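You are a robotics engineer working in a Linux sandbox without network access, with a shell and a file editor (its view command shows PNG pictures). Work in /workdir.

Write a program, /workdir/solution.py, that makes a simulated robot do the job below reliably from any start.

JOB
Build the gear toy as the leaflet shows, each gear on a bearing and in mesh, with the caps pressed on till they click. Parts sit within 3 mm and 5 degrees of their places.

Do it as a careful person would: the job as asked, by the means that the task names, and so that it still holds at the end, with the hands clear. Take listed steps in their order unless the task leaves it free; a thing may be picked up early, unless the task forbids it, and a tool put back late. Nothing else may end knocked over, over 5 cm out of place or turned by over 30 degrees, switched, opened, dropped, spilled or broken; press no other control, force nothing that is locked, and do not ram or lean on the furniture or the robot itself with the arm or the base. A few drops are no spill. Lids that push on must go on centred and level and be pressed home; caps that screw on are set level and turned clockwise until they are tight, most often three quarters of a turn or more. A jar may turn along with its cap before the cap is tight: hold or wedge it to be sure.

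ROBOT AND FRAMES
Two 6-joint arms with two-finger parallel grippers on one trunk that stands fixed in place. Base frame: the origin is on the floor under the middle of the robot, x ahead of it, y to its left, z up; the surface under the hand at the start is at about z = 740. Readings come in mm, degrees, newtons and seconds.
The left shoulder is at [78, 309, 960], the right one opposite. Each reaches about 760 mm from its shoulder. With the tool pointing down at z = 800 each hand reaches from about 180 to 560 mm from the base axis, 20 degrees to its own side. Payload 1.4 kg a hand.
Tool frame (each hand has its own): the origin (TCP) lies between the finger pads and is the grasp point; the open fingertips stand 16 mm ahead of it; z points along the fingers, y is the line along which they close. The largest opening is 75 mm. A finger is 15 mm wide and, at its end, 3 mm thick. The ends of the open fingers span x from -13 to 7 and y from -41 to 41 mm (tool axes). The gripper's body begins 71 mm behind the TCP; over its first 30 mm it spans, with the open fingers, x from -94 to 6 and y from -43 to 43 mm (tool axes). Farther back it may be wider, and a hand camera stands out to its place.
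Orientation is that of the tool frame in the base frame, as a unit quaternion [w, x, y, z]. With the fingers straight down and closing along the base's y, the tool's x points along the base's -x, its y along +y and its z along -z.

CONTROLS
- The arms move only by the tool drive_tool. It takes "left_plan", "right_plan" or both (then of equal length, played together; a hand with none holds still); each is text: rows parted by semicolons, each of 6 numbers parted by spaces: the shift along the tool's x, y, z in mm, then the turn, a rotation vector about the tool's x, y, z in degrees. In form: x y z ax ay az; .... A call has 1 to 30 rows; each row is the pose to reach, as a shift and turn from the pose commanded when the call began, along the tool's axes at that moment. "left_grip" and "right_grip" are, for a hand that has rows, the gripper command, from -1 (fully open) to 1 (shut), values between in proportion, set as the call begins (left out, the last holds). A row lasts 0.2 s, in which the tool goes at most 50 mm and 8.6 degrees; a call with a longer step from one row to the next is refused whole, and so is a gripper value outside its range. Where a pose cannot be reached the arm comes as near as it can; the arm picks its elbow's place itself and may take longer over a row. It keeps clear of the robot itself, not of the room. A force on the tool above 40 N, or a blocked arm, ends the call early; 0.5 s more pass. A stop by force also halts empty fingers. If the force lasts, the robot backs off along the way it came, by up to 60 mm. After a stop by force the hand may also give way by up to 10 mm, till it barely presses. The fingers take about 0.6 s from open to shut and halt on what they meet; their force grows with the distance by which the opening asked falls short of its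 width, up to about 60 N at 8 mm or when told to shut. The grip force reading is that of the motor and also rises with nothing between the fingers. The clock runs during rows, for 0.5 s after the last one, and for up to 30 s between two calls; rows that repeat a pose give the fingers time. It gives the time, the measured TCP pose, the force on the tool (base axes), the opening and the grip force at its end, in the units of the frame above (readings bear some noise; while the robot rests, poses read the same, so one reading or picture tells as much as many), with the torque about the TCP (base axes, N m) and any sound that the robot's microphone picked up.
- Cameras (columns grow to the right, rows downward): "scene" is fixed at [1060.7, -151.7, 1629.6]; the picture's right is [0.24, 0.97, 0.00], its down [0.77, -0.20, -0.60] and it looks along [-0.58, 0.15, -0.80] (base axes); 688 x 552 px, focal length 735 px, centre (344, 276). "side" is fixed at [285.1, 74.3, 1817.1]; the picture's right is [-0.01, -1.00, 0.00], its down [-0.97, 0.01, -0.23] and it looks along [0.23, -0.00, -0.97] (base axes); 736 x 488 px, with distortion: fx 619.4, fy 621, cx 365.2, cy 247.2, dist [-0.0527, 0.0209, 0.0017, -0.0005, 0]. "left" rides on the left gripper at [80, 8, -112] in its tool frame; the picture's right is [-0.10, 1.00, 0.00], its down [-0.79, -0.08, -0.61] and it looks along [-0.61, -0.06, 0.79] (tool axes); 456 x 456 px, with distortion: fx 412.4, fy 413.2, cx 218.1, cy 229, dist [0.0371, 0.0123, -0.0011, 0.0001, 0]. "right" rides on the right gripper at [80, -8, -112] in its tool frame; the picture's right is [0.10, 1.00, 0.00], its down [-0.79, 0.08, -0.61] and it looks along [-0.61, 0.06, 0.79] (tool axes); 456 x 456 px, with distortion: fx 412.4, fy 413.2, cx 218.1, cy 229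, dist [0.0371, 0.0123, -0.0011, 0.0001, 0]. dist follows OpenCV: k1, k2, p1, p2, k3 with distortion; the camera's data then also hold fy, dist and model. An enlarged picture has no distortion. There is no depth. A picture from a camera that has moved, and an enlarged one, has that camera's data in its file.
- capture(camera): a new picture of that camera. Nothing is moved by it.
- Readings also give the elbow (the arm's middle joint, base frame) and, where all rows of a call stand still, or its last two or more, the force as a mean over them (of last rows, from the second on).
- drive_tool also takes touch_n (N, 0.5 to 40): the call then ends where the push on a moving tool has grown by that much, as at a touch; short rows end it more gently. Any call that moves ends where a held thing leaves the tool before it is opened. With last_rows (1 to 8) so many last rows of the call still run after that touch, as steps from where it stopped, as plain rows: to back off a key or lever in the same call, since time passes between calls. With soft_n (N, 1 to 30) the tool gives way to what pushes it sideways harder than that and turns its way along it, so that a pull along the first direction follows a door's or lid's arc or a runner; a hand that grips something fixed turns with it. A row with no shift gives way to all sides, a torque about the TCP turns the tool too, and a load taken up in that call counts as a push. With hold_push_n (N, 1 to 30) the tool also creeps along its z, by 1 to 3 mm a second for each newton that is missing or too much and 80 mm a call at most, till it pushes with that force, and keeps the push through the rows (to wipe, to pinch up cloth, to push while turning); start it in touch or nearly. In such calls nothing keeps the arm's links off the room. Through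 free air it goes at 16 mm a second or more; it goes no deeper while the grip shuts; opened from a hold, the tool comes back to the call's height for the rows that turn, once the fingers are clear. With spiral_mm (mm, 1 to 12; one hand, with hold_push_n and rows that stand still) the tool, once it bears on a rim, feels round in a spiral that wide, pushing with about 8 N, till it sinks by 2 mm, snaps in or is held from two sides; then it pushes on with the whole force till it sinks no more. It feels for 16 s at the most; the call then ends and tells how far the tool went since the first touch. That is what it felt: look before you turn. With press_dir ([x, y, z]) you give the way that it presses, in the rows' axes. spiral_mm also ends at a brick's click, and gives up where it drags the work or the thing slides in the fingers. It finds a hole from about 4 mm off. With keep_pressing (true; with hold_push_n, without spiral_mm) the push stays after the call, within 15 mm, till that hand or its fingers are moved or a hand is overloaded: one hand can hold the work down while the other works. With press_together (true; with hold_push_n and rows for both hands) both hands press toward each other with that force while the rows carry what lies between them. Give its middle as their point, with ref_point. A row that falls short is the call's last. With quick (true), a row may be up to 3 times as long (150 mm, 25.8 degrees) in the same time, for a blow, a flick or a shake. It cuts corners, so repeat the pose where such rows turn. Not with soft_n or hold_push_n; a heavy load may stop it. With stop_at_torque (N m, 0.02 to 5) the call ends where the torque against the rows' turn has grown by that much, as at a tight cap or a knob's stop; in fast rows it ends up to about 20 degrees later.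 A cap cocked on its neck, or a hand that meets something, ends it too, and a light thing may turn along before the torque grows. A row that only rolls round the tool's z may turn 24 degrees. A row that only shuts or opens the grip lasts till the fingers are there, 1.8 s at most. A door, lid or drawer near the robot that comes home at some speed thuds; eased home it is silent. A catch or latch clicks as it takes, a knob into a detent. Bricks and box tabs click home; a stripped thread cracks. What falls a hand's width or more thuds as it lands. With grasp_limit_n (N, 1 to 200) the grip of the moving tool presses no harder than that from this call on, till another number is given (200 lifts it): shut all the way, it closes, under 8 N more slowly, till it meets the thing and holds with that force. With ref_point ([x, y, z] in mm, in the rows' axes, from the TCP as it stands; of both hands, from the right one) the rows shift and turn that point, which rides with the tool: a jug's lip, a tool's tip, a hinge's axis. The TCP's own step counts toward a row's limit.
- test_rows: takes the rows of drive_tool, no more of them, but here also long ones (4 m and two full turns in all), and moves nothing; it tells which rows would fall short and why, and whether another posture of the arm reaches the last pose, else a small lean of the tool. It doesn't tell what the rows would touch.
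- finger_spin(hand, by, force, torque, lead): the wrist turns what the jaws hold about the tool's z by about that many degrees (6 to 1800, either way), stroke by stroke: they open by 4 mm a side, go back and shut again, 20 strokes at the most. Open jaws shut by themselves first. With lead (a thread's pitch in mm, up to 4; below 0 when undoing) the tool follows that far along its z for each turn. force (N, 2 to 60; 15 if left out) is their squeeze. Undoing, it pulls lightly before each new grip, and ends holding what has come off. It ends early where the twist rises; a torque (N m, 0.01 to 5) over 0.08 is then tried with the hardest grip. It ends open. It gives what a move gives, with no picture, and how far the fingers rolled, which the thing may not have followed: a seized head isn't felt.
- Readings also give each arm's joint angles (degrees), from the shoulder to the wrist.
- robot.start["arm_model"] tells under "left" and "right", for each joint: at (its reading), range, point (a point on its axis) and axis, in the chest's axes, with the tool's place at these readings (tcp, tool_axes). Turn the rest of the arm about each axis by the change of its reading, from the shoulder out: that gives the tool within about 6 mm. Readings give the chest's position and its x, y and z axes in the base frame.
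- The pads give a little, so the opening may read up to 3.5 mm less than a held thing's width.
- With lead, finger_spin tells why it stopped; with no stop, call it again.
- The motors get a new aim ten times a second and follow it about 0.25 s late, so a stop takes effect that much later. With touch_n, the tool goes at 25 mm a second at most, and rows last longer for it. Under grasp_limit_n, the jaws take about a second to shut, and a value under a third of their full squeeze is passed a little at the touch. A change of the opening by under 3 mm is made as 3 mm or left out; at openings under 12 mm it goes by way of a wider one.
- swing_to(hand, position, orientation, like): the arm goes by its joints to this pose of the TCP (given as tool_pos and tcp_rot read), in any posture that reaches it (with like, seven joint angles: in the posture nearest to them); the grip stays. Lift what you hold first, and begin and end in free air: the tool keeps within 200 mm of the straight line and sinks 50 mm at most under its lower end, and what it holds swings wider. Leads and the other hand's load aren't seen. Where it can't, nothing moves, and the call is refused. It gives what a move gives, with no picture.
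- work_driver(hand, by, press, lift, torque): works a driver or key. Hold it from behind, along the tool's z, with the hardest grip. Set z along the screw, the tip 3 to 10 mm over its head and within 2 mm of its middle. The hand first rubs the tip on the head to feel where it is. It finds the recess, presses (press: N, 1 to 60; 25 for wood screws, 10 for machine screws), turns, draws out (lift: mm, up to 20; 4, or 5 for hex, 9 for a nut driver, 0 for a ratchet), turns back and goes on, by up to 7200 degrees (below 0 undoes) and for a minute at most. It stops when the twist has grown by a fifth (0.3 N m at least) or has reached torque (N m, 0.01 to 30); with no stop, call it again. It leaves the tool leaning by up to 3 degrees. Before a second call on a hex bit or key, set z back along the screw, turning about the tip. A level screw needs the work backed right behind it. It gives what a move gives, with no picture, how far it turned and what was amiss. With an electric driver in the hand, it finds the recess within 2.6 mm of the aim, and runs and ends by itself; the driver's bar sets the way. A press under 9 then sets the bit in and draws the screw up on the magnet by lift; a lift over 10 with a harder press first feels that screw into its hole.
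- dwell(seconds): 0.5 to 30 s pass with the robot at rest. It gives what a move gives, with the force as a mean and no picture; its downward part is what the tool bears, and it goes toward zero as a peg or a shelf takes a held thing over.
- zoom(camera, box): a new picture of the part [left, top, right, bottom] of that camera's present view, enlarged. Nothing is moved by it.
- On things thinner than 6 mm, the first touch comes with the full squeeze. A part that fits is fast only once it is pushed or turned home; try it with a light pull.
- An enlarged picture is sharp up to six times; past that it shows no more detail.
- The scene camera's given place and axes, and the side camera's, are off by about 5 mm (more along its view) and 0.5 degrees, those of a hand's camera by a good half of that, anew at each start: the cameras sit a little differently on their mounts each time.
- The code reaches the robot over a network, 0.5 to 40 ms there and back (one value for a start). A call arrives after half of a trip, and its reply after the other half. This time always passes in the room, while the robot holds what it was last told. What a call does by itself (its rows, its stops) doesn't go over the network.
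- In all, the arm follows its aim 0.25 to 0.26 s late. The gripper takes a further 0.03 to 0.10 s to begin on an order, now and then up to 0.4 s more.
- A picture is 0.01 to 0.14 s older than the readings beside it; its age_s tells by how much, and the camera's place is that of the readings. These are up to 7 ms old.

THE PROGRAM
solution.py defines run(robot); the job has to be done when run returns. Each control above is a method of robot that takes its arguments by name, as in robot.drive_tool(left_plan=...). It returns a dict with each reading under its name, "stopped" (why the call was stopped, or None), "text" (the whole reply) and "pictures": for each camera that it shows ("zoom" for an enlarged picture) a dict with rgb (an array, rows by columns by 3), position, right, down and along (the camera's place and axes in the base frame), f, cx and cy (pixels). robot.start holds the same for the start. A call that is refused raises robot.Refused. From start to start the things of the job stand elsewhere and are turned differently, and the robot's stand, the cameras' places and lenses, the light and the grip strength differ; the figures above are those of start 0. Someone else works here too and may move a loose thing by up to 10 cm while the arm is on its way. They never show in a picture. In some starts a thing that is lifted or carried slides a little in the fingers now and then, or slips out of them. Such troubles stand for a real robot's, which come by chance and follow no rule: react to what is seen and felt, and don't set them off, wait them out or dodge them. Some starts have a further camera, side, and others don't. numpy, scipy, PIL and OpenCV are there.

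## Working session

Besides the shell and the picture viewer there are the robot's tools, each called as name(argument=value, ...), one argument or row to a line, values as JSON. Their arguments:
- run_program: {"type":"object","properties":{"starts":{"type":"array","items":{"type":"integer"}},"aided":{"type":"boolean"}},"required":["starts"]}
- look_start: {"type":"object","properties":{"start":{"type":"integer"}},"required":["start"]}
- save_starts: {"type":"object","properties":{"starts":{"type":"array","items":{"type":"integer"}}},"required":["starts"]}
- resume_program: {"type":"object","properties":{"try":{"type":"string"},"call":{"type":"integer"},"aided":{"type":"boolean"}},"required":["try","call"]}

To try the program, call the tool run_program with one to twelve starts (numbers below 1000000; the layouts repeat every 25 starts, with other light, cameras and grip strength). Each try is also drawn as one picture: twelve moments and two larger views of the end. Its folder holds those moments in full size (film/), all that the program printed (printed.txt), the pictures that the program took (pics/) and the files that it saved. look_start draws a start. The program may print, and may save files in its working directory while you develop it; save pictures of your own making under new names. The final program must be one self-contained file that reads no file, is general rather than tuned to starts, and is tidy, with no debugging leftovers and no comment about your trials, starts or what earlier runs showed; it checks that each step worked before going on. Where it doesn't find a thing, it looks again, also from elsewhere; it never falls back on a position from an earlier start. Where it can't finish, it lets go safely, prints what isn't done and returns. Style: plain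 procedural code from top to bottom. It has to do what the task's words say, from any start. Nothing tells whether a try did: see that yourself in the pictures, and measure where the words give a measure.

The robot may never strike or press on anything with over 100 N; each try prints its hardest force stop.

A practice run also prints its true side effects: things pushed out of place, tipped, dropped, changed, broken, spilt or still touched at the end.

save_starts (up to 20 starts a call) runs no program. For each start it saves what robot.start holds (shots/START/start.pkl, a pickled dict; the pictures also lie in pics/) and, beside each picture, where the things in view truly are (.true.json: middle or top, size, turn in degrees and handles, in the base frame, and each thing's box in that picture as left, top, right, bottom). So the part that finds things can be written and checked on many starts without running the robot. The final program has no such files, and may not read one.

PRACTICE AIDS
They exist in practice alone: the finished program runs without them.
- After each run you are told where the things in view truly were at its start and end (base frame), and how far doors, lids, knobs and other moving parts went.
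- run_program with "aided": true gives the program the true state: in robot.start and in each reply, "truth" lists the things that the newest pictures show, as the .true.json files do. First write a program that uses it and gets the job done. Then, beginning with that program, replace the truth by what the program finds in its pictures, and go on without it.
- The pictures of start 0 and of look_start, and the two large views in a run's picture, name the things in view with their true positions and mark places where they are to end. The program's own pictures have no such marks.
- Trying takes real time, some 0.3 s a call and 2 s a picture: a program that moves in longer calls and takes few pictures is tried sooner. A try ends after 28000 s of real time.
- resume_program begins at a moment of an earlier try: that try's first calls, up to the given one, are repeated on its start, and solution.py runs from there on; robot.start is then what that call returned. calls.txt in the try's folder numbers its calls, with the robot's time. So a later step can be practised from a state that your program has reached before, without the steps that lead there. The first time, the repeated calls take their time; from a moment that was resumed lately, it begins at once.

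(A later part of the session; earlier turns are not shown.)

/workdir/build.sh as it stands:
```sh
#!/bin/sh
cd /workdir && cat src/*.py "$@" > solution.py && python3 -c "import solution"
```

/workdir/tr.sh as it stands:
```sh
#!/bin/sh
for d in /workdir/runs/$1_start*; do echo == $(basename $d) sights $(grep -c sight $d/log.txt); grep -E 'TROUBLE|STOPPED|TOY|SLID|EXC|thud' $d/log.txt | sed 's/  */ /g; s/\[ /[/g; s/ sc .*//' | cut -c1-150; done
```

run_program(
  starts=[217,225,226,227,228,229,230,231,232,233,234,235],
)

```text
start 217: the program ran to its end; ended at 1168 s after 1063 calls; force stops 0; side effects: none; picture: runs/045_start217/film.png
truly, at the start (base frame, mm): gear toy base middle [545.0, 192.0, 798.0], turned -86.0 degrees; skate bearing middle [550.0, -160.0, 760.0], turned -90.0 degrees; double gear middle [660.0, -79.0, 762.0], turned 77.0 degrees; axle spacer middle [633.0, -20.0, 754.0], turned 2.0 degrees; skate bearing middle [538.0, -205.0, 760.0], turned -90.0 degrees; double gear middle [426.0, 200.0, 762.0], turned -59.0 degrees; axle spacer middle [590.0, -173.0, 760.0], turned -46.0 degrees; skate bearing middle [550.0, -250.0, 760.0], turned -90.0 degrees; double gear middle [685.0, 271.0, 762.0], turned -140.0 degrees; axle spacer middle [503.0, -365.0, 765.0], turned -42.0 degrees; skate bearing middle [538.0, -295.0, 760.0], turned -90.0 degrees; double gear middle [571.0, 377.0, 760.0], turned 63.0 degrees; axle spacer middle [676.0, -294.0, 771.0], turned -144.0 degrees; skate bearing middle [550.0, -340.0, 760.0], turned -90.0 degrees; crank gear middle [415.0, 383.0, 765.0], turned -85.0 degrees; axle cap middle [404.0, -182.0, 756.0], turned -50.0 degrees
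truly, at the end (base frame, mm): gear toy base middle [545.0, 192.0, 798.0], turned -86.0 degrees; skate bearing middle [530.0, 262.0, 770.0], turned -11.0 degrees; double gear middle [530.0, 262.0, 781.0], turned -168.0 degrees; axle spacer middle [553.0, 228.0, 772.0], turned -57.0 degrees; skate bearing middle [553.0, 228.0, 781.0], turned 23.0 degrees; double gear middle [553.0, 228.0, 792.0], turned -46.0 degrees; axle spacer middle [535.0, 191.0, 778.0], turned 38.0 degrees; skate bearing middle [535.0, 191.0, 792.0], turned 1.0 degrees; double gear middle [535.0, 191.0, 803.0], turned -91.0 degrees; axle spacer middle [558.0, 157.0, 783.0], turned 80.0 degrees; skate bearing middle [558.0, 157.0, 803.0], turned -24.0 degrees; double gear middle [558.0, 157.0, 814.0], turned 51.0 degrees; axle spacer middle [540.0, 120.0, 789.0], turned -62.0 degrees; skate bearing middle [540.0, 121.0, 814.0], turned -15.0 degrees; crank gear middle [540.0, 120.0, 831.0], turned 176.0 degrees; axle cap middle [553.0, 228.0, 813.0], turned -9.0 degrees
0 The gear toy is built.

start 225: the program ran to its end; ended at 927 s after 917 calls; force stops 0; side effects: none; picture: runs/045_start225/film.png
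truly, at the start (base frame, mm): gear toy base middle [560.0, -14.0, 798.0], turned 91.0 degrees; skate bearing middle [550.0, -160.0, 760.0], turned -90.0 degrees; double gear middle [569.0, 154.0, 762.0], turned 170.0 degrees; axle spacer middle [638.0, 36.0, 754.0], turned -97.0 degrees; skate bearing middle [538.0, -205.0, 760.0], turned -90.0 degrees; double gear middle [417.0, 180.0, 762.0], turned -9.0 degrees; axle spacer middle [679.0, -16.0, 760.0], turned -139.0 degrees; skate bearing middle [550.0, -250.0, 760.0], turned -90.0 degrees; double gear middle [540.0, 240.0, 762.0], turned -16.0 degrees; axle spacer middle [499.0, -339.0, 765.0], turned -53.0 degrees; skate bearing middle [538.0, -295.0, 760.0], turned -90.0 degrees; double gear middle [673.0, 305.0, 762.0], turned -134.0 degrees; axle spacer middle [682.0, -301.0, 771.0], turned 97.0 degrees; skate bearing middle [550.0, -340.0, 760.0], turned -90.0 degrees; crank gear middle [414.0, 289.0, 768.0], turned -106.0 degrees; axle cap middle [418.0, -144.0, 756.0], turned 6.0 degrees
truly, at the end (base frame, mm): gear toy base middle [470.0, -3.0, 798.0], turned 89.0 degrees; skate bearing middle [480.0, -74.0, 770.0], turned -81.0 degrees; double gear middle [480.0, -75.0, 781.0], turned 138.0 degrees; axle spacer middle [459.0, -39.0, 772.0], turned -166.0 degrees; skate bearing middle [460.0, -39.0, 781.0], turned -38.0 degrees; double gear middle [460.0, -39.0, 792.0], turned -45.0 degrees; axle spacer middle [480.0, -3.0, 778.0], turned -175.0 degrees; skate bearing middle [481.0, -3.0, 792.0], turned -41.0 degrees; double gear middle [481.0, -4.0, 803.0], turned -82.0 degrees; axle spacer middle [460.0, 32.0, 783.0], turned -8.0 degrees; skate bearing middle [460.0, 32.0, 803.0], turned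 -52.0 degrees; double gear middle [461.0, 32.0, 814.0], turned -174.0 degrees; axle spacer middle [481.0, 67.0, 789.0], turned -147.0 degrees; skate bearing middle [481.0, 68.0, 814.0], turned -34.0 degrees; crank gear middle [482.0, 67.0, 831.0], turned 157.0 degrees; axle cap middle [480.0, -74.0, 802.0], turned -10.0 degrees
0 The gear toy is built.

start 226: the program ran to its end; ended at 1013 s after 973 calls; force stops 0; side effects: none; picture: runs/045_start226/film.png
truly, at the start (base frame, mm): gear toy base middle [542.0, 99.0, 798.0], turned -90.0 degrees; skate bearing middle [552.0, -61.0, 760.0], turned -90.0 degrees; double gear middle [650.0, 240.0, 762.0], turned 13.0 degrees; axle spacer middle [662.0, 97.0, 754.0], turned -70.0 degrees; skate bearing middle [540.0, -106.0, 760.0], turned -90.0 degrees; double gear middle [489.0, 283.0, 762.0], turned 120.0 degrees; axle spacer middle [629.0, -30.0, 760.0], turned -124.0 degrees; skate bearing middle [553.0, -151.0, 760.0], turned -90.0 degrees; double gear middle [529.0, 456.0, 762.0], turned -91.0 degrees; axle spacer middle [642.0, -289.0, 748.0], turned -9.0 degrees; skate bearing middle [541.0, -196.0, 760.0], turned -90.0 degrees; double gear middle [670.0, 441.0, 762.0], turned -116.0 degrees; axle spacer middle [498.0, -139.0, 771.0], turned 126.0 degrees; skate bearing middle [553.0, -241.0, 760.0], turned -90.0 degrees; crank gear middle [397.0, 408.0, 768.0], turned -156.0 degrees; axle cap middle [349.0, -49.0, 749.0], turned 50.0 degrees
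truly, at the end (base frame, mm): gear toy base middle [468.0, 76.0, 798.0], turned -87.0 degrees; skate bearing middle [454.0, 147.0, 770.0], turned -72.0 degrees; double gear middle [455.0, 147.0, 781.0], turned 11.0 degrees; axle spacer middle [476.0, 112.0, 772.0], turned -133.0 degrees; skate bearing middle [477.0, 112.0, 781.0], turned -56.0 degrees; double gear middle [477.0, 112.0, 792.0], turned 117.0 degrees; axle spacer middle [458.0, 76.0, 778.0], turned -107.0 degrees; skate bearing middle [458.0, 76.0, 792.0], turned -57.0 degrees; double gear middle [458.0, 76.0, 803.0], turned -101.0 degrees; axle spacer middle [480.0, 41.0, 783.0], turned 160.0 degrees; skate bearing middle [480.0, 42.0, 803.0], turned -64.0 degrees; double gear middle [480.0, 41.0, 814.0], turned 166.0 degrees; axle spacer middle [462.0, 5.0, 789.0], turned 116.0 degrees; skate bearing middle [462.0, 5.0, 814.0], turned -54.0 degrees; crank gear middle [461.0, 5.0, 831.0], turned 154.0 degrees; axle cap middle [461.0, 5.0, 846.0], turned 94.0 degrees
0 The gear toy is built.

start 227: the program ran to its end; ended at 885 s after 876 calls; force stops 0; side effects: none; picture: runs/045_start227/film.png
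truly, at the start (base frame, mm): gear toy base middle [540.0, 0.0, 798.0], turned -90.0 degrees; skate bearing middle [550.0, -160.0, 760.0], turned -90.0 degrees; double gear middle [647.0, 149.0, 762.0], turned 5.0 degrees; axle spacer middle [620.0, -182.0, 754.0], turned 1.0 degrees; skate bearing middle [538.0, -205.0, 760.0], turned -90.0 degrees; double gear middle [492.0, 177.0, 762.0], turned 37.0 degrees; axle spacer middle [642.0, 0.0, 760.0], turned -135.0 degrees; skate bearing middle [550.0, -250.0, 760.0], turned -90.0 degrees; double gear middle [533.0, 287.0, 762.0], turned 74.0 degrees; axle spacer middle [651.0, -242.0, 765.0], turned 99.0 degrees; skate bearing middle [538.0, -295.0, 760.0], turned -90.0 degrees; double gear middle [632.0, 364.0, 762.0], turned -43.0 degrees; axle spacer middle [508.0, -349.0, 771.0], turned 20.0 degrees; skate bearing middle [550.0, -340.0, 760.0], turned -90.0 degrees; crank gear middle [427.0, 381.0, 766.0], turned 63.0 degrees; axle cap middle [475.0, -155.0, 756.0], turned 129.0 degrees
truly, at the end (base frame, mm): gear toy base middle [464.0, 2.0, 798.0], turned -92.0 degrees; skate bearing middle [456.0, 74.0, 771.0], turned -61.0 degrees; double gear middle [456.0, 73.0, 782.0], turned -27.0 degrees; axle spacer middle [475.0, 37.0, 772.0], turned 21.0 degrees; skate bearing middle [475.0, 37.0, 781.0], turned -33.0 degrees; double gear middle [475.0, 37.0, 792.0], turned -3.0 degrees; axle spacer middle [454.0, 3.0, 778.0], turned 163.0 degrees; skate bearing middle [454.0, 3.0, 792.0], turned -77.0 degrees; double gear middle [454.0, 3.0, 803.0], turned -4.0 degrees; axle spacer middle [473.0, -34.0, 783.0], turned 136.0 degrees; skate bearing middle [473.0, -33.0, 803.0], turned -55.0 degrees; double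 gear middle [473.0, -33.0, 814.0], turned -80.0 degrees; crank gear middle [452.0, -68.0, 831.0], turned -34.0 degrees; axle cap middle [475.0, 37.0, 813.0], turned 149.0 degrees; axle cap middle [456.0, 74.0, 802.0], turned -102.0 degrees; axle cap middle [452.0, -68.0, 846.0], turned 11.0 degrees
1 The gear toy is built.

start 228: the program ran to its end; ended at 832 s after 823 calls; force stops 0; side effects: none; picture: runs/045_start228/film.png
truly, at the start (base frame, mm): gear toy base middle [540.0, 50.0, 798.0], turned -90.0 degrees; skate bearing middle [550.0, -110.0, 760.0], turned -90.0 degrees; double gear middle [615.0, 230.0, 762.0], turned -90.0 degrees; axle spacer middle [613.0, 129.0, 754.0], turned -115.0 degrees; skate bearing middle [538.0, -155.0, 760.0], turned -90.0 degrees; double gear middle [333.0, 233.0, 753.0], turned -54.0 degrees; axle spacer middle [624.0, -129.0, 760.0], turned -156.0 degrees; skate bearing middle [550.0, -200.0, 760.0], turned -90.0 degrees; double gear middle [520.0, 303.0, 762.0], turned -51.0 degrees; axle spacer middle [493.0, -223.0, 765.0], turned -25.0 degrees; skate bearing middle [538.0, -245.0, 760.0], turned -90.0 degrees; double gear middle [641.0, 349.0, 762.0], turned -46.0 degrees; axle spacer middle [592.0, -234.0, 771.0], turned -49.0 degrees; skate bearing middle [550.0, -290.0, 760.0], turned -90.0 degrees; crank gear middle [398.0, 349.0, 768.0], turned 10.0 degrees; axle cap middle [340.0, -131.0, 747.0], turned 152.0 degrees
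truly, at the end (base frame, mm): gear toy base middle [476.0, 13.0, 798.0], turned -87.0 degrees; skate bearing middle [463.0, 84.0, 771.0], turned -39.0 degrees; double gear middle [463.0, 83.0, 782.0], turned -137.0 degrees; axle spacer middle [485.0, 49.0, 772.0], turned -128.0 degrees; skate bearing middle [485.0, 49.0, 781.0], turned -65.0 degrees; double gear middle [485.0, 49.0, 792.0], turned -30.0 degrees; axle spacer middle [466.0, 13.0, 778.0], turned -131.0 degrees; skate bearing middle [466.0, 13.0, 792.0], turned -125.0 degrees; double gear middle [466.0, 12.0, 803.0], turned -100.0 degrees; axle spacer middle [488.0, -22.0, 783.0], turned 12.0 degrees; skate bearing middle [488.0, -22.0, 803.0], turned -68.0 degrees; double gear middle [489.0, -22.0, 814.0], turned -78.0 degrees; axle spacer middle [470.0, -58.0, 789.0], turned -24.0 degrees; skate bearing middle [470.0, -58.0, 814.0], turned -58.0 degrees; crank gear middle [470.0, -58.0, 831.0], turned -45.0 degrees; axle cap middle [485.0, 49.0, 813.0], turned 177.0 degrees
0 The gear toy is built.

start 229: the program ran to its end; ended at 1044 s after 989 calls; force stops 0; side effects: none; picture: runs/045_start229/film.png
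truly, at the start (base frame, mm): gear toy base middle [540.0, -50.0, 798.0], turned -90.0 degrees; skate bearing middle [550.0, -210.0, 760.0], turned -90.0 degrees; double gear middle [665.0, -20.0, 762.0], turned 2.0 degrees; axle spacer middle [665.0, -148.0, 754.0], turned -30.0 degrees; skate bearing middle [538.0, -255.0, 760.0], turned -90.0 degrees; double gear middle [349.0, 109.0, 753.0], turned 168.0 degrees; axle spacer middle [701.0, -240.0, 748.0], turned -90.0 degrees; skate bearing middle [550.0, -300.0, 760.0], turned -90.0 degrees; double gear middle [555.0, 257.0, 762.0], turned 77.0 degrees; axle spacer middle [680.0, -311.0, 765.0], turned -15.0 degrees; skate bearing middle [538.0, -345.0, 760.0], turned -90.0 degrees; double gear middle [694.0, 305.0, 761.0], turned -13.0 degrees; axle spacer middle [594.0, -329.0, 771.0], turned 8.0 degrees; skate bearing middle [550.0, -390.0, 760.0], turned -90.0 degrees; crank gear middle [402.0, 227.0, 768.0], turned 6.0 degrees; axle cap middle [336.0, -243.0, 747.0], turned 69.0 degrees
truly, at the end (base frame, mm): gear toy base middle [464.0, 2.0, 798.0], turned -93.0 degrees; skate bearing middle [457.0, 74.0, 771.0], turned -70.0 degrees; double gear middle [457.0, 74.0, 782.0], turned 120.0 degrees; axle spacer middle [476.0, 37.0, 772.0], turned 62.0 degrees; skate bearing middle [476.0, 37.0, 781.0], turned -67.0 degrees; double gear middle [476.0, 37.0, 792.0], turned 157.0 degrees; axle spacer middle [454.0, 3.0, 778.0], turned 163.0 degrees; skate bearing middle [454.0, 3.0, 792.0], turned -41.0 degrees; double gear middle [454.0, 3.0, 803.0], turned 37.0 degrees; axle spacer middle [472.0, -34.0, 783.0], turned 47.0 degrees; skate bearing middle [472.0, -34.0, 803.0], turned -65.0 degrees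; double gear middle [473.0, -33.0, 814.0], turned -116.0 degrees; axle spacer middle [450.0, -68.0, 789.0], turned 42.0 degrees; skate bearing middle [450.0, -68.0, 814.0], turned -49.0 degrees; crank gear middle [450.0, -68.0, 831.0], turned -36.0 degrees; axle cap middle [476.0, 37.0, 813.0], turned 81.0 degrees
2 The gear toy is built.

start 230: the program ran to its end; ended at 933 s after 891 calls; force stops 0; side effects: none; picture: runs/045_start230/film.png
truly, at the start (base frame, mm): gear toy base middle [605.0, -119.0, 798.0], turned 77.0 degrees; skate bearing middle [550.0, -260.0, 760.0], turned -90.0 degrees; double gear middle [647.0, 65.0, 762.0], turned 75.0 degrees; axle spacer middle [602.0, -273.0, 754.0], turned -73.0 degrees; skate bearing middle [538.0, -305.0, 760.0], turned -90.0 degrees; double gear middle [450.0, 104.0, 762.0], turned 66.0 degrees; axle spacer middle [655.0, -304.0, 760.0], turned -171.0 degrees; skate bearing middle [550.0, -350.0, 760.0], turned -90.0 degrees; double gear middle [516.0, 226.0, 762.0], turned 142.0 degrees; axle spacer middle [586.0, -321.0, 765.0], turned -97.0 degrees; skate bearing middle [538.0, -395.0, 760.0], turned -90.0 degrees; double gear middle [649.0, 182.0, 762.0], turned -49.0 degrees; axle spacer middle [674.0, -336.0, 771.0], turned -79.0 degrees; skate bearing middle [550.0, -440.0, 760.0], turned -90.0 degrees; crank gear middle [400.0, 240.0, 768.0], turned 135.0 degrees; axle cap middle [402.0, -242.0, 756.0], turned 87.0 degrees
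truly, at the end (base frame, mm): gear toy base middle [499.0, -60.0, 798.0], turned 75.0 degrees; skate bearing middle [491.0, -131.0, 770.0], turned -98.0 degrees; double gear middle [491.0, -131.0, 781.0], turned 26.0 degrees; axle spacer middle [480.0, -92.0, 772.0], turned -43.0 degrees; skate bearing middle [480.0, -92.0, 781.0], turned -60.0 degrees; double gear middle [480.0, -91.0, 792.0], turned 85.0 degrees; axle spacer middle [509.0, -63.0, 778.0], turned -148.0 degrees; skate bearing middle [509.0, -63.0, 792.0], turned -68.0 degrees; double gear middle [509.0, -62.0, 803.0], turned 133.0 degrees; axle spacer middle [498.0, -23.0, 783.0], turned -68.0 degrees; skate bearing middle [498.0, -23.0, 803.0], turned -29.0 degrees; double gear middle [499.0, -23.0, 814.0], turned -64.0 degrees; axle spacer middle [527.0, 6.0, 789.0], turned -34.0 degrees; skate bearing middle [527.0, 6.0, 815.0], turned -60.0 degrees; crank gear middle [528.0, 6.0, 832.0], turned 151.0 degrees; axle cap middle [491.0, -131.0, 802.0], turned 101.0 degrees
1 The gear toy is built.

start 231: the program ran to its end; ended at 912 s after 872 calls; force stops 0; side effects: none; picture: runs/045_start231/film.png
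truly, at the start (base frame, mm): gear toy base middle [540.0, 0.0, 798.0], turned -90.0 degrees; skate bearing middle [550.0, -160.0, 760.0], turned -90.0 degrees; double gear middle [657.0, 169.0, 762.0], turned 97.0 degrees; axle spacer middle [638.0, 23.0, 754.0], turned 152.0 degrees; skate bearing middle [538.0, -205.0, 760.0], turned -90.0 degrees; double gear middle [451.0, 192.0, 762.0], turned 122.0 degrees; axle spacer middle [669.0, -92.0, 760.0], turned 171.0 degrees; skate bearing middle [550.0, -250.0, 760.0], turned -90.0 degrees; double gear middle [631.0, 250.0, 762.0], turned -96.0 degrees; axle spacer middle [510.0, -346.0, 765.0], turned 163.0 degrees; skate bearing middle [538.0, -295.0, 760.0], turned -90.0 degrees; double gear middle [535.0, 352.0, 762.0], turned 88.0 degrees; axle spacer middle [590.0, -326.0, 771.0], turned 135.0 degrees; skate bearing middle [550.0, -340.0, 760.0], turned -90.0 degrees; crank gear middle [451.0, 367.0, 768.0], turned -111.0 degrees; axle cap middle [431.0, -172.0, 756.0], turned 32.0 degrees
truly, at the end (base frame, mm): gear toy base middle [482.0, 11.0, 798.0], turned -93.0 degrees; skate bearing middle [476.0, 82.0, 771.0], turned -66.0 degrees; double gear middle [476.0, 82.0, 782.0], turned 70.0 degrees; axle spacer middle [494.0, 46.0, 772.0], turned 118.0 degrees; skate bearing middle [495.0, 45.0, 781.0], turned -39.0 degrees; double gear middle [495.0, 46.0, 792.0], turned 113.0 degrees; axle spacer middle [472.0, 11.0, 778.0], turned -136.0 degrees; skate bearing middle [472.0, 11.0, 792.0], turned -82.0 degrees; double gear middle [472.0, 11.0, 803.0], turned -141.0 degrees; axle spacer middle [491.0, -25.0, 783.0], turned -156.0 degrees; skate bearing middle [491.0, -25.0, 803.0], turned -56.0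 degrees; double gear middle [491.0, -26.0, 814.0], turned 28.0 degrees; axle spacer middle [468.0, -60.0, 789.0], turned 155.0 degrees; skate bearing middle [468.0, -60.0, 814.0], turned -54.0 degrees; crank gear middle [468.0, -60.0, 831.0], turned 144.0 degrees; axle cap middle [476.0, 82.0, 802.0], turned 84.0 degrees
0 The gear toy is built.

start 232: the program ran to its end; ended at 892 s after 909 calls; force stops 0; side effects: none; picture: runs/045_start232/film.png
truly, at the start (base frame, mm): gear toy base middle [540.0, 50.0, 798.0], turned -90.0 degrees; skate bearing middle [550.0, -110.0, 760.0], turned -90.0 degrees; double gear middle [647.0, 70.0, 762.0], turned -46.0 degrees; axle spacer middle [678.0, -1.0, 754.0], turned 144.0 degrees; skate bearing middle [538.0, -155.0, 760.0], turned -90.0 degrees; double gear middle [478.0, 242.0, 762.0], turned -152.0 degrees; axle spacer middle [503.0, -82.0, 760.0], turned -1.0 degrees; skate bearing middle [550.0, -200.0, 760.0], turned -90.0 degrees; double gear middle [502.0, 341.0, 762.0], turned 175.0 degrees; axle spacer middle [669.0, -308.0, 765.0], turned 167.0 degrees; skate bearing middle [538.0, -245.0, 760.0], turned -90.0 degrees; double gear middle [584.0, 412.0, 762.0], turned 162.0 degrees; axle spacer middle [495.0, -330.0, 762.0], turned -88.0 degrees; skate bearing middle [550.0, -290.0, 760.0], turned -90.0 degrees; crank gear middle [410.0, 409.0, 768.0], turned 1.0 degrees; axle cap middle [421.0, -150.0, 756.0], turned -90.0 degrees
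truly, at the end (base frame, mm): gear toy base middle [463.0, 59.0, 798.0], turned -87.0 degrees; skate bearing middle [449.0, 129.0, 770.0], turned -63.0 degrees; double gear middle [449.0, 129.0, 781.0], turned -70.0 degrees; axle spacer middle [471.0, 95.0, 772.0], turned 118.0 degrees; skate bearing middle [471.0, 95.0, 782.0], turned -18.0 degrees; double gear middle [471.0, 95.0, 793.0], turned -173.0 degrees; axle spacer middle [453.0, 58.0, 778.0], turned -11.0 degrees; skate bearing middle [453.0, 58.0, 792.0], turned -71.0 degrees; double gear middle [453.0, 58.0, 803.0], turned 162.0 degrees; axle spacer middle [475.0, 24.0, 783.0], turned -95.0 degrees; skate bearing middle [475.0, 24.0, 803.0], turned -59.0 degrees; double gear middle [475.0, 24.0, 814.0], turned 114.0 degrees; axle spacer middle [457.0, -13.0, 789.0], turned 6.0 degrees; skate bearing middle [457.0, -13.0, 814.0], turned -58.0 degrees; crank gear middle [457.0, -12.0, 831.0], turned -33.0 degrees; axle cap middle [449.0, 129.0, 802.0], turned -58.0 degrees
0 The gear toy is built.

start 233: the program ran to its end; ended at 889 s after 882 calls; force stops 0; side effects: none; picture: runs/045_start233/film.png
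truly, at the start (base frame, mm): gear toy base middle [596.0, -8.0, 798.0], turned 113.0 degrees; skate bearing middle [550.0, -160.0, 760.0], turned -90.0 degrees; double gear middle [644.0, 190.0, 762.0], turned -117.0 degrees; axle spacer middle [670.0, -189.0, 754.0], turned -95.0 degrees; skate bearing middle [538.0, -205.0, 760.0], turned -90.0 degrees; double gear middle [446.0, 159.0, 762.0], turned 4.0 degrees; axle spacer middle [614.0, -198.0, 760.0], turned -65.0 degrees; skate bearing middle [550.0, -250.0, 760.0], turned -90.0 degrees; double gear middle [540.0, 240.0, 762.0], turned -16.0 degrees; axle spacer middle [674.0, -271.0, 765.0], turned -130.0 degrees; skate bearing middle [538.0, -295.0, 760.0], turned -90.0 degrees; double gear middle [677.0, 336.0, 762.0], turned 134.0 degrees; axle spacer middle [624.0, -378.0, 762.0], turned -171.0 degrees; skate bearing middle [550.0, -340.0, 760.0], turned -90.0 degrees; crank gear middle [432.0, 378.0, 766.0], turned 102.0 degrees; axle cap middle [308.0, -184.0, 747.0], turned -156.0 degrees
truly, at the end (base frame, mm): gear toy base middle [468.0, -6.0, 798.0], turned 92.0 degrees; skate bearing middle [480.0, -77.0, 770.0], turned -88.0 degrees; double gear middle [480.0, -77.0, 781.0], turned -153.0 degrees; axle spacer middle [458.0, -42.0, 772.0], turned -50.0 degrees; skate bearing middle [459.0, -42.0, 781.0], turned -38.0 degrees; double gear middle [459.0, -42.0, 792.0], turned -8.0 degrees; axle spacer middle [478.0, -6.0, 778.0], turned -42.0 degrees; skate bearing middle [478.0, -6.0, 792.0], turned -66.0 degrees; double gear middle [478.0, -6.0, 803.0], turned -62.0 degrees; axle spacer middle [456.0, 29.0, 783.0], turned -93.0 degrees; skate bearing middle [456.0, 29.0, 803.0],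 turned -50.0 degrees; double gear middle [457.0, 29.0, 814.0], turned 67.0 degrees; axle spacer middle [475.0, 65.0, 789.0], turned -127.0 degrees; skate bearing middle [476.0, 65.0, 814.0], turned -36.0 degrees; crank gear middle [476.0, 65.0, 831.0], turned -14.0 degrees; axle cap middle [459.0, -42.0, 813.0], turned -168.0 degrees
0 The gear toy is built.

start 234: the program ran to its end; ended at 975 s after 938 calls; force stops 0; side effects: none; picture: runs/045_start234/film.png
truly, at the start (base frame, mm): gear toy base middle [540.0, 50.0, 798.0], turned -90.0 degrees; skate bearing middle [550.0, -110.0, 760.0], turned -90.0 degrees; double gear middle [640.0, 134.0, 762.0], turned -100.0 degrees; axle spacer middle [685.0, -163.0, 754.0], turned 49.0 degrees; skate bearing middle [538.0, -155.0, 760.0], turned -90.0 degrees; double gear middle [367.0, 241.0, 758.0], turned -113.0 degrees; axle spacer middle [620.0, 37.0, 760.0], turned 126.0 degrees; skate bearing middle [550.0, -200.0, 760.0], turned -90.0 degrees; double gear middle [540.0, 290.0, 762.0], turned -16.0 degrees; axle spacer middle [637.0, -245.0, 765.0], turned 9.0 degrees; skate bearing middle [538.0, -245.0, 760.0], turned -90.0 degrees; double gear middle [595.0, 407.0, 762.0], turned -31.0 degrees; axle spacer middle [488.0, -94.0, 771.0], turned 176.0 degrees; skate bearing middle [550.0, -290.0, 760.0], turned -90.0 degrees; crank gear middle [435.0, 437.0, 765.0], turned -117.0 degrees; axle cap middle [353.0, -83.0, 747.0], turned 45.0 degrees
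truly, at the end (base frame, mm): gear toy base middle [484.0, 52.0, 798.0], turned -79.0 degrees; skate bearing middle [460.0, 120.0, 771.0], turned -61.0 degrees; double gear middle [460.0, 119.0, 782.0], turned -95.0 degrees; axle spacer middle [487.0, 89.0, 772.0], turned 141.0 degrees; skate bearing middle [487.0, 89.0, 781.0], turned -48.0 degrees; double gear middle [487.0, 89.0, 792.0], turned -134.0 degrees; axle spacer middle [474.0, 50.0, 778.0], turned 117.0 degrees; skate bearing middle [474.0, 50.0, 792.0], turned -40.0 degrees; double gear middle [474.0, 50.0, 803.0], turned -56.0 degrees; axle spacer middle [501.0, 19.0, 783.0], turned 35.0 degrees; skate bearing middle [501.0, 19.0, 803.0], turned -95.0 degrees; double gear middle [501.0, 19.0, 814.0], turned -70.0 degrees; axle spacer middle [488.0, -20.0, 789.0], turned 149.0 degrees; skate bearing middle [488.0, -20.0, 814.0], turned -41.0 degrees; crank gear middle [488.0, -20.0, 831.0], turned 144.0 degrees; axle cap middle [488.0, -20.0, 846.0], turned -114.0 degrees
0 The gear toy is built.

start 235: the program ran to its end; ended at 884 s after 846 calls; force stops 0; side effects: none; picture: runs/045_start235/film.png
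truly, at the start (base frame, mm): gear toy base middle [540.0, 0.0, 798.0], turned -90.0 degrees; skate bearing middle [550.0, -160.0, 760.0], turned -90.0 degrees; double gear middle [659.0, 209.0, 762.0], turned -75.0 degrees; axle spacer middle [620.0, -48.0, 754.0], turned 149.0 degrees; skate bearing middle [538.0, -205.0, 760.0], turned -90.0 degrees; double gear middle [459.0, 160.0, 762.0], turned 175.0 degrees; axle spacer middle [668.0, -64.0, 760.0], turned 151.0 degrees; skate bearing middle [550.0, -250.0, 760.0], turned -90.0 degrees; double gear middle [540.0, 240.0, 762.0], turned -16.0 degrees; axle spacer middle [652.0, -369.0, 765.0], turned -46.0 degrees; skate bearing middle [538.0, -295.0, 760.0], turned -90.0 degrees; double gear middle [623.0, 353.0, 762.0], turned 156.0 degrees; axle spacer middle [591.0, -244.0, 771.0], turned 52.0 degrees; skate bearing middle [550.0, -340.0, 760.0], turned -90.0 degrees; crank gear middle [395.0, 345.0, 768.0], turned 122.0 degrees; axle cap middle [424.0, -150.0, 756.0], turned 159.0 degrees
truly, at the end (base frame, mm): gear toy base middle [468.0, 1.0, 798.0], turned -93.0 degrees; skate bearing middle [462.0, 72.0, 771.0], turned -63.0 degrees; double gear middle [462.0, 72.0, 782.0], turned -93.0 degrees; axle spacer middle [480.0, 36.0, 772.0], turned 159.0 degrees; skate bearing middle [480.0, 36.0, 781.0], turned -79.0 degrees; double gear middle [480.0, 36.0, 792.0], turned 156.0 degrees; axle spacer middle [458.0, 1.0, 778.0], turned -131.0 degrees; skate bearing middle [458.0, 1.0, 792.0], turned -64.0 degrees; double gear middle [458.0, 1.0, 803.0], turned -78.0 degrees; axle spacer middle [476.0, -35.0, 783.0], turned 18.0 degrees; skate bearing middle [476.0, -35.0, 803.0], turned -56.0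 degrees; double gear middle [477.0, -35.0, 814.0], turned 100.0 degrees; axle spacer middle [454.0, -69.0, 789.0], turned 73.0 degrees; skate bearing middle [454.0, -69.0, 814.0], turned -54.0 degrees; crank gear middle [454.0, -70.0, 831.0], turned 128.0 degrees; axle cap middle [461.0, 72.0, 802.0], turned 179.0 degrees
1 The gear toy is built.
```

```bash
cd /workdir; cp -r src src_045; ./tr.sh 045 | cut -c1-190 | grep -v -E 'TOY|SLID' | grep -v -B0 'sights [0-9]*$^' | head -50; for d in runs/045_start*; do echo -n "$(grep -c snap $d/log.txt) "; done; echo; grep -h SEAT runs/04[45]_*/log.txt | grep gear | grep -v red | sed 's/.*spin \([-0-9.]*\).*/\1/' | sort -n | sed -n '1,3p;$p'
```

```text
== 045_start217 sights 68
== 045_start225 sights 73
== 045_start226 sights 81
== 045_start227 sights 73
[525 556s p166] TROUBLE the left arm did not get where it was sent (7 mm short) at advance > pick > move
== 045_start228 sights 69
== 045_start229 sights 68
[161 214s p56] TROUBLE the orange spacer is not where it was at advance > pick > come_over
[889 939s p276] STOPPED stopped in row 4 (right hand): the held thing left the tool; the commanded pose is now the measured one
[889 939s p276] TROUBLE the right arm did not get where it was sent (stopped in row 4 (right hand): the held thing left the tool; the commanded pose i
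== 045_start230 sights 70
[520 524s p167] TROUBLE the red gear is not where it was at advance > pick > come_over
== 045_start231 sights 64
== 045_start232 sights 70
== 045_start233 sights 70
== 045_start234 sights 66
== 045_start235 sights 63
[516 560s p158] TROUBLE the red gear is not where it was at advance > pick > come_over
5 5 5 5 5 5 5 5 5 5 5 5 
-1.6
-1.0
-0.7
2.1
```

View /workdir/runs/045_start229/film.png

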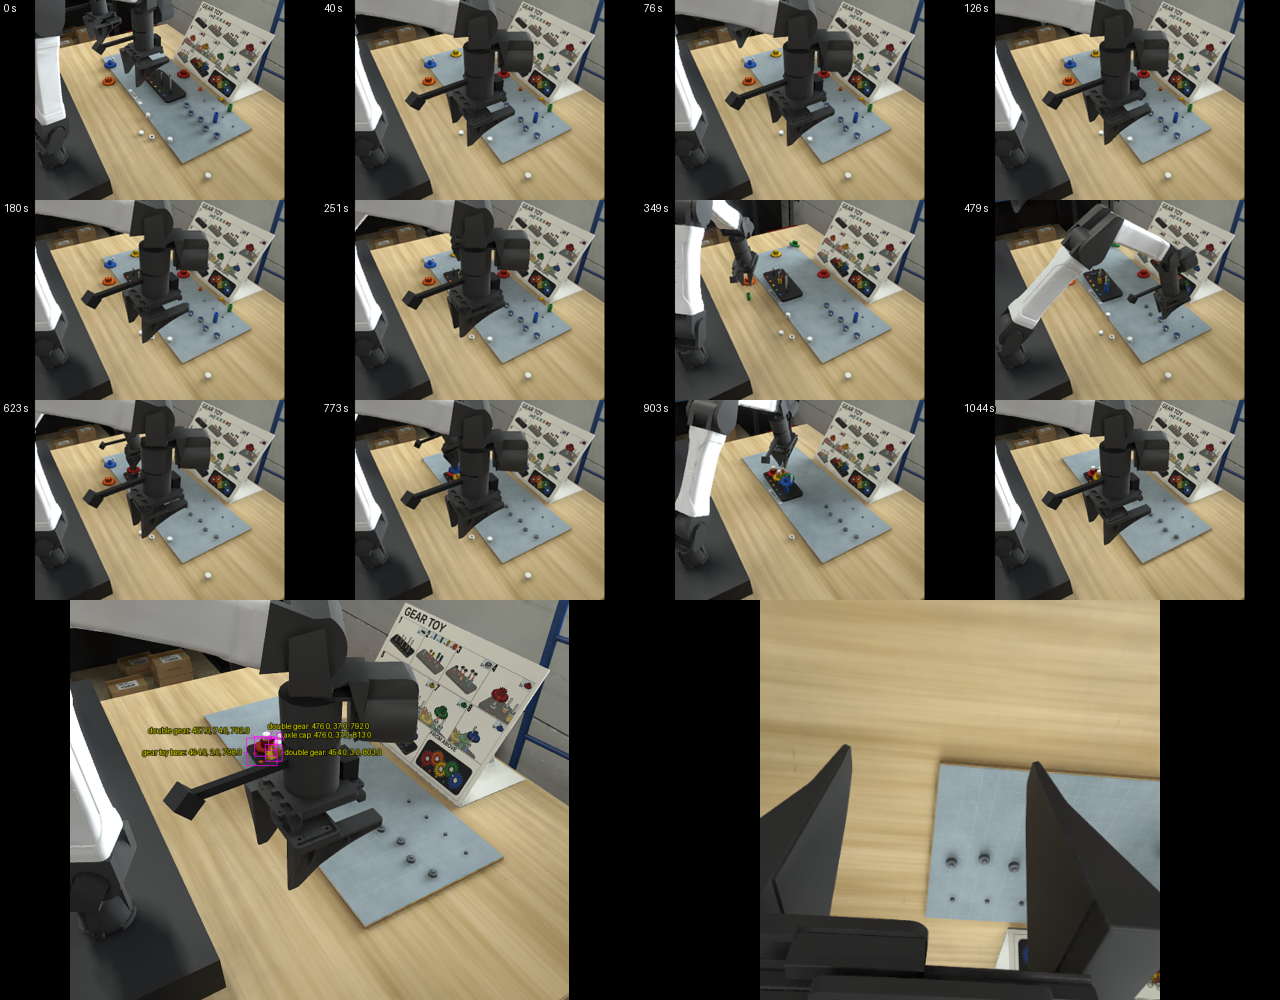

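```bash
cd /workdir; ./build.sh; wc -l solution.py; awk 'length>130' solution.py | wc -l; grep -n -E 'open\(|pickle|import |print\(|truth|#[^-]*$' solution.py | grep -v '# ---'; sed -n '/^def recover/,$p' solution.py
```

```text
1928 solution.py
0
2:import cv2
3:import numpy as np
4:from scipy.ndimage import distance_transform_edt
5:from scipy.optimize import least_squares
6:from scipy.spatial import ConvexHull
7:from scipy.spatial.transform import Rotation
163:# A shape lists its edges as rings (x, y, radius, z, weight), tubes (x, y, radius, z0, z1, weight) and
164:# lines (from, to, weight), and what blocks the view as solids (x, y, radius, z0, z1) and convex hulls.
1871:            print("Trying again:", trouble)
1920:        print("Stopped:", trouble)
1925:        print("The hands are not clear:", trouble)
1928:    print("Not done: " + ", ".join(undone) if undone else "The gear toy is built.")
def recover(cell):
    """After a mishap: lifts the hand, finds the base, sets down what is still held and looks for what was lost."""
    arm = max(cell["arms"].values(), key=lambda arm: norm((arm["tool"] - parking(cell, arm))[:3, 3]))
    rest(arm)
    arm["trim"], P = np.zeros(3), arm["tool"][:3, 3]
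    arm["mishaps"] = arm["mishaps"][-3:] + [arm["tool"]]
    if arm["held"] and arm["width"] < arm["held"]["width"] - 4:
        arm["held"] = None
    if not arm["held"]:
        set_fingers(arm, max(arm["width"], 20))
    drive(arm, [shifted(arm["read"], np.clip(cell["table"] + 200 - P[2], 0, 50) * UP)], 60)
    find_toy(cell, arm)
    if arm["held"]:
        set_down(cell, arm, upright_ways(arm["held"]))
    survey(cell, P)


def persist(cell, tries, step, *arguments):
    """Does a step, and again after a mishap is put right or for as long as the step returns False."""
    trouble = None
    for _ in range(tries):
        try:
            if trouble and "mat" in cell:
                recover(cell)
            trouble = None
            if step(cell, *arguments) is not False:
                return
        except Trouble as mishap:
            trouble = mishap
            print("Trying again:", trouble)
    raise trouble or Trouble("the tries are used up")


def advance(cell, name, axle):
    """Makes the next move with a part of this name. True once it is on its axle."""
    cell["base"] = levelled(cell, cell["base"])
    seat, count = seat_of(cell, name, axle), len(cell["fitted"])
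    if cell["pending"] and look_for_lost(cell, axle, seat):
        return True
    if name not in [part["name"] for part in cell["loose"]]:
        survey(cell)
    parts = [part for part in cell["loose"] if part["name"] == name]
    if not parts:
        cell["phantoms"] = []
        raise Trouble("no %s is to be found" % name)
    parts.sort(key=lambda part: (part["merit"] < SURE, attitude(part["T"]), norm(part["T"][:3, 3] - cell["base"][:3, 3])))
    plan = choose_move(cell, parts, seat)
    if not plan:
        rake(cell, parts[0])
        raise Trouble("the fingers cannot get at the %s" % name)
    part, arm, grasp, width, goal = plan
    if pick(cell, arm, part, grasp, width):
        if goal is seat:
            thread(cell, arm, axle, seat)
        else:
            set_down(cell, arm, goal)
    return len(cell["fitted"]) > count


def clear_hands(cell):
    for arm in cell["arms"].values():
        if arm["held"]:
            set_down(cell, arm, upright_ways(arm["held"]))
        travel(cell, arm, parking(cell, arm), 75.0)


def run(robot):
    arms = {hand: set_up_arm(robot, hand) for hand in HANDS}
    cell = dict(arms=arms, table=740.0, loose=[], fitted=[], phantoms=[], pegs=None, pending=None)
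    try:
        persist(cell, 3, find_ground)
        persist(cell, 3, survey)
        cell["pegs"] = [part["T"][:3, 3] for part in cell["loose"] if part["sort"] == "bearing"]
        cell["phantoms"] = list(cell["pegs"])
        persist(cell, 4, draw_base)
        for name, axle in STEPS:
            persist(cell, 14, advance, name, axle)
    except Trouble as trouble:
        print("Stopped:", trouble)
    try:
        if "mat" in cell:
            persist(cell, 3, clear_hands)
    except Trouble as trouble:
        print("The hands are not clear:", trouble)
    done = [part["home"] for part in cell["fitted"]] + [False] * len(STEPS)
    undone = ["%s on axle %d" % (name, axle + 1) for (name, axle), home in zip(STEPS, done) if not home]
    print("Not done: " + ", ".join(undone) if undone else "The gear toy is built.")
```

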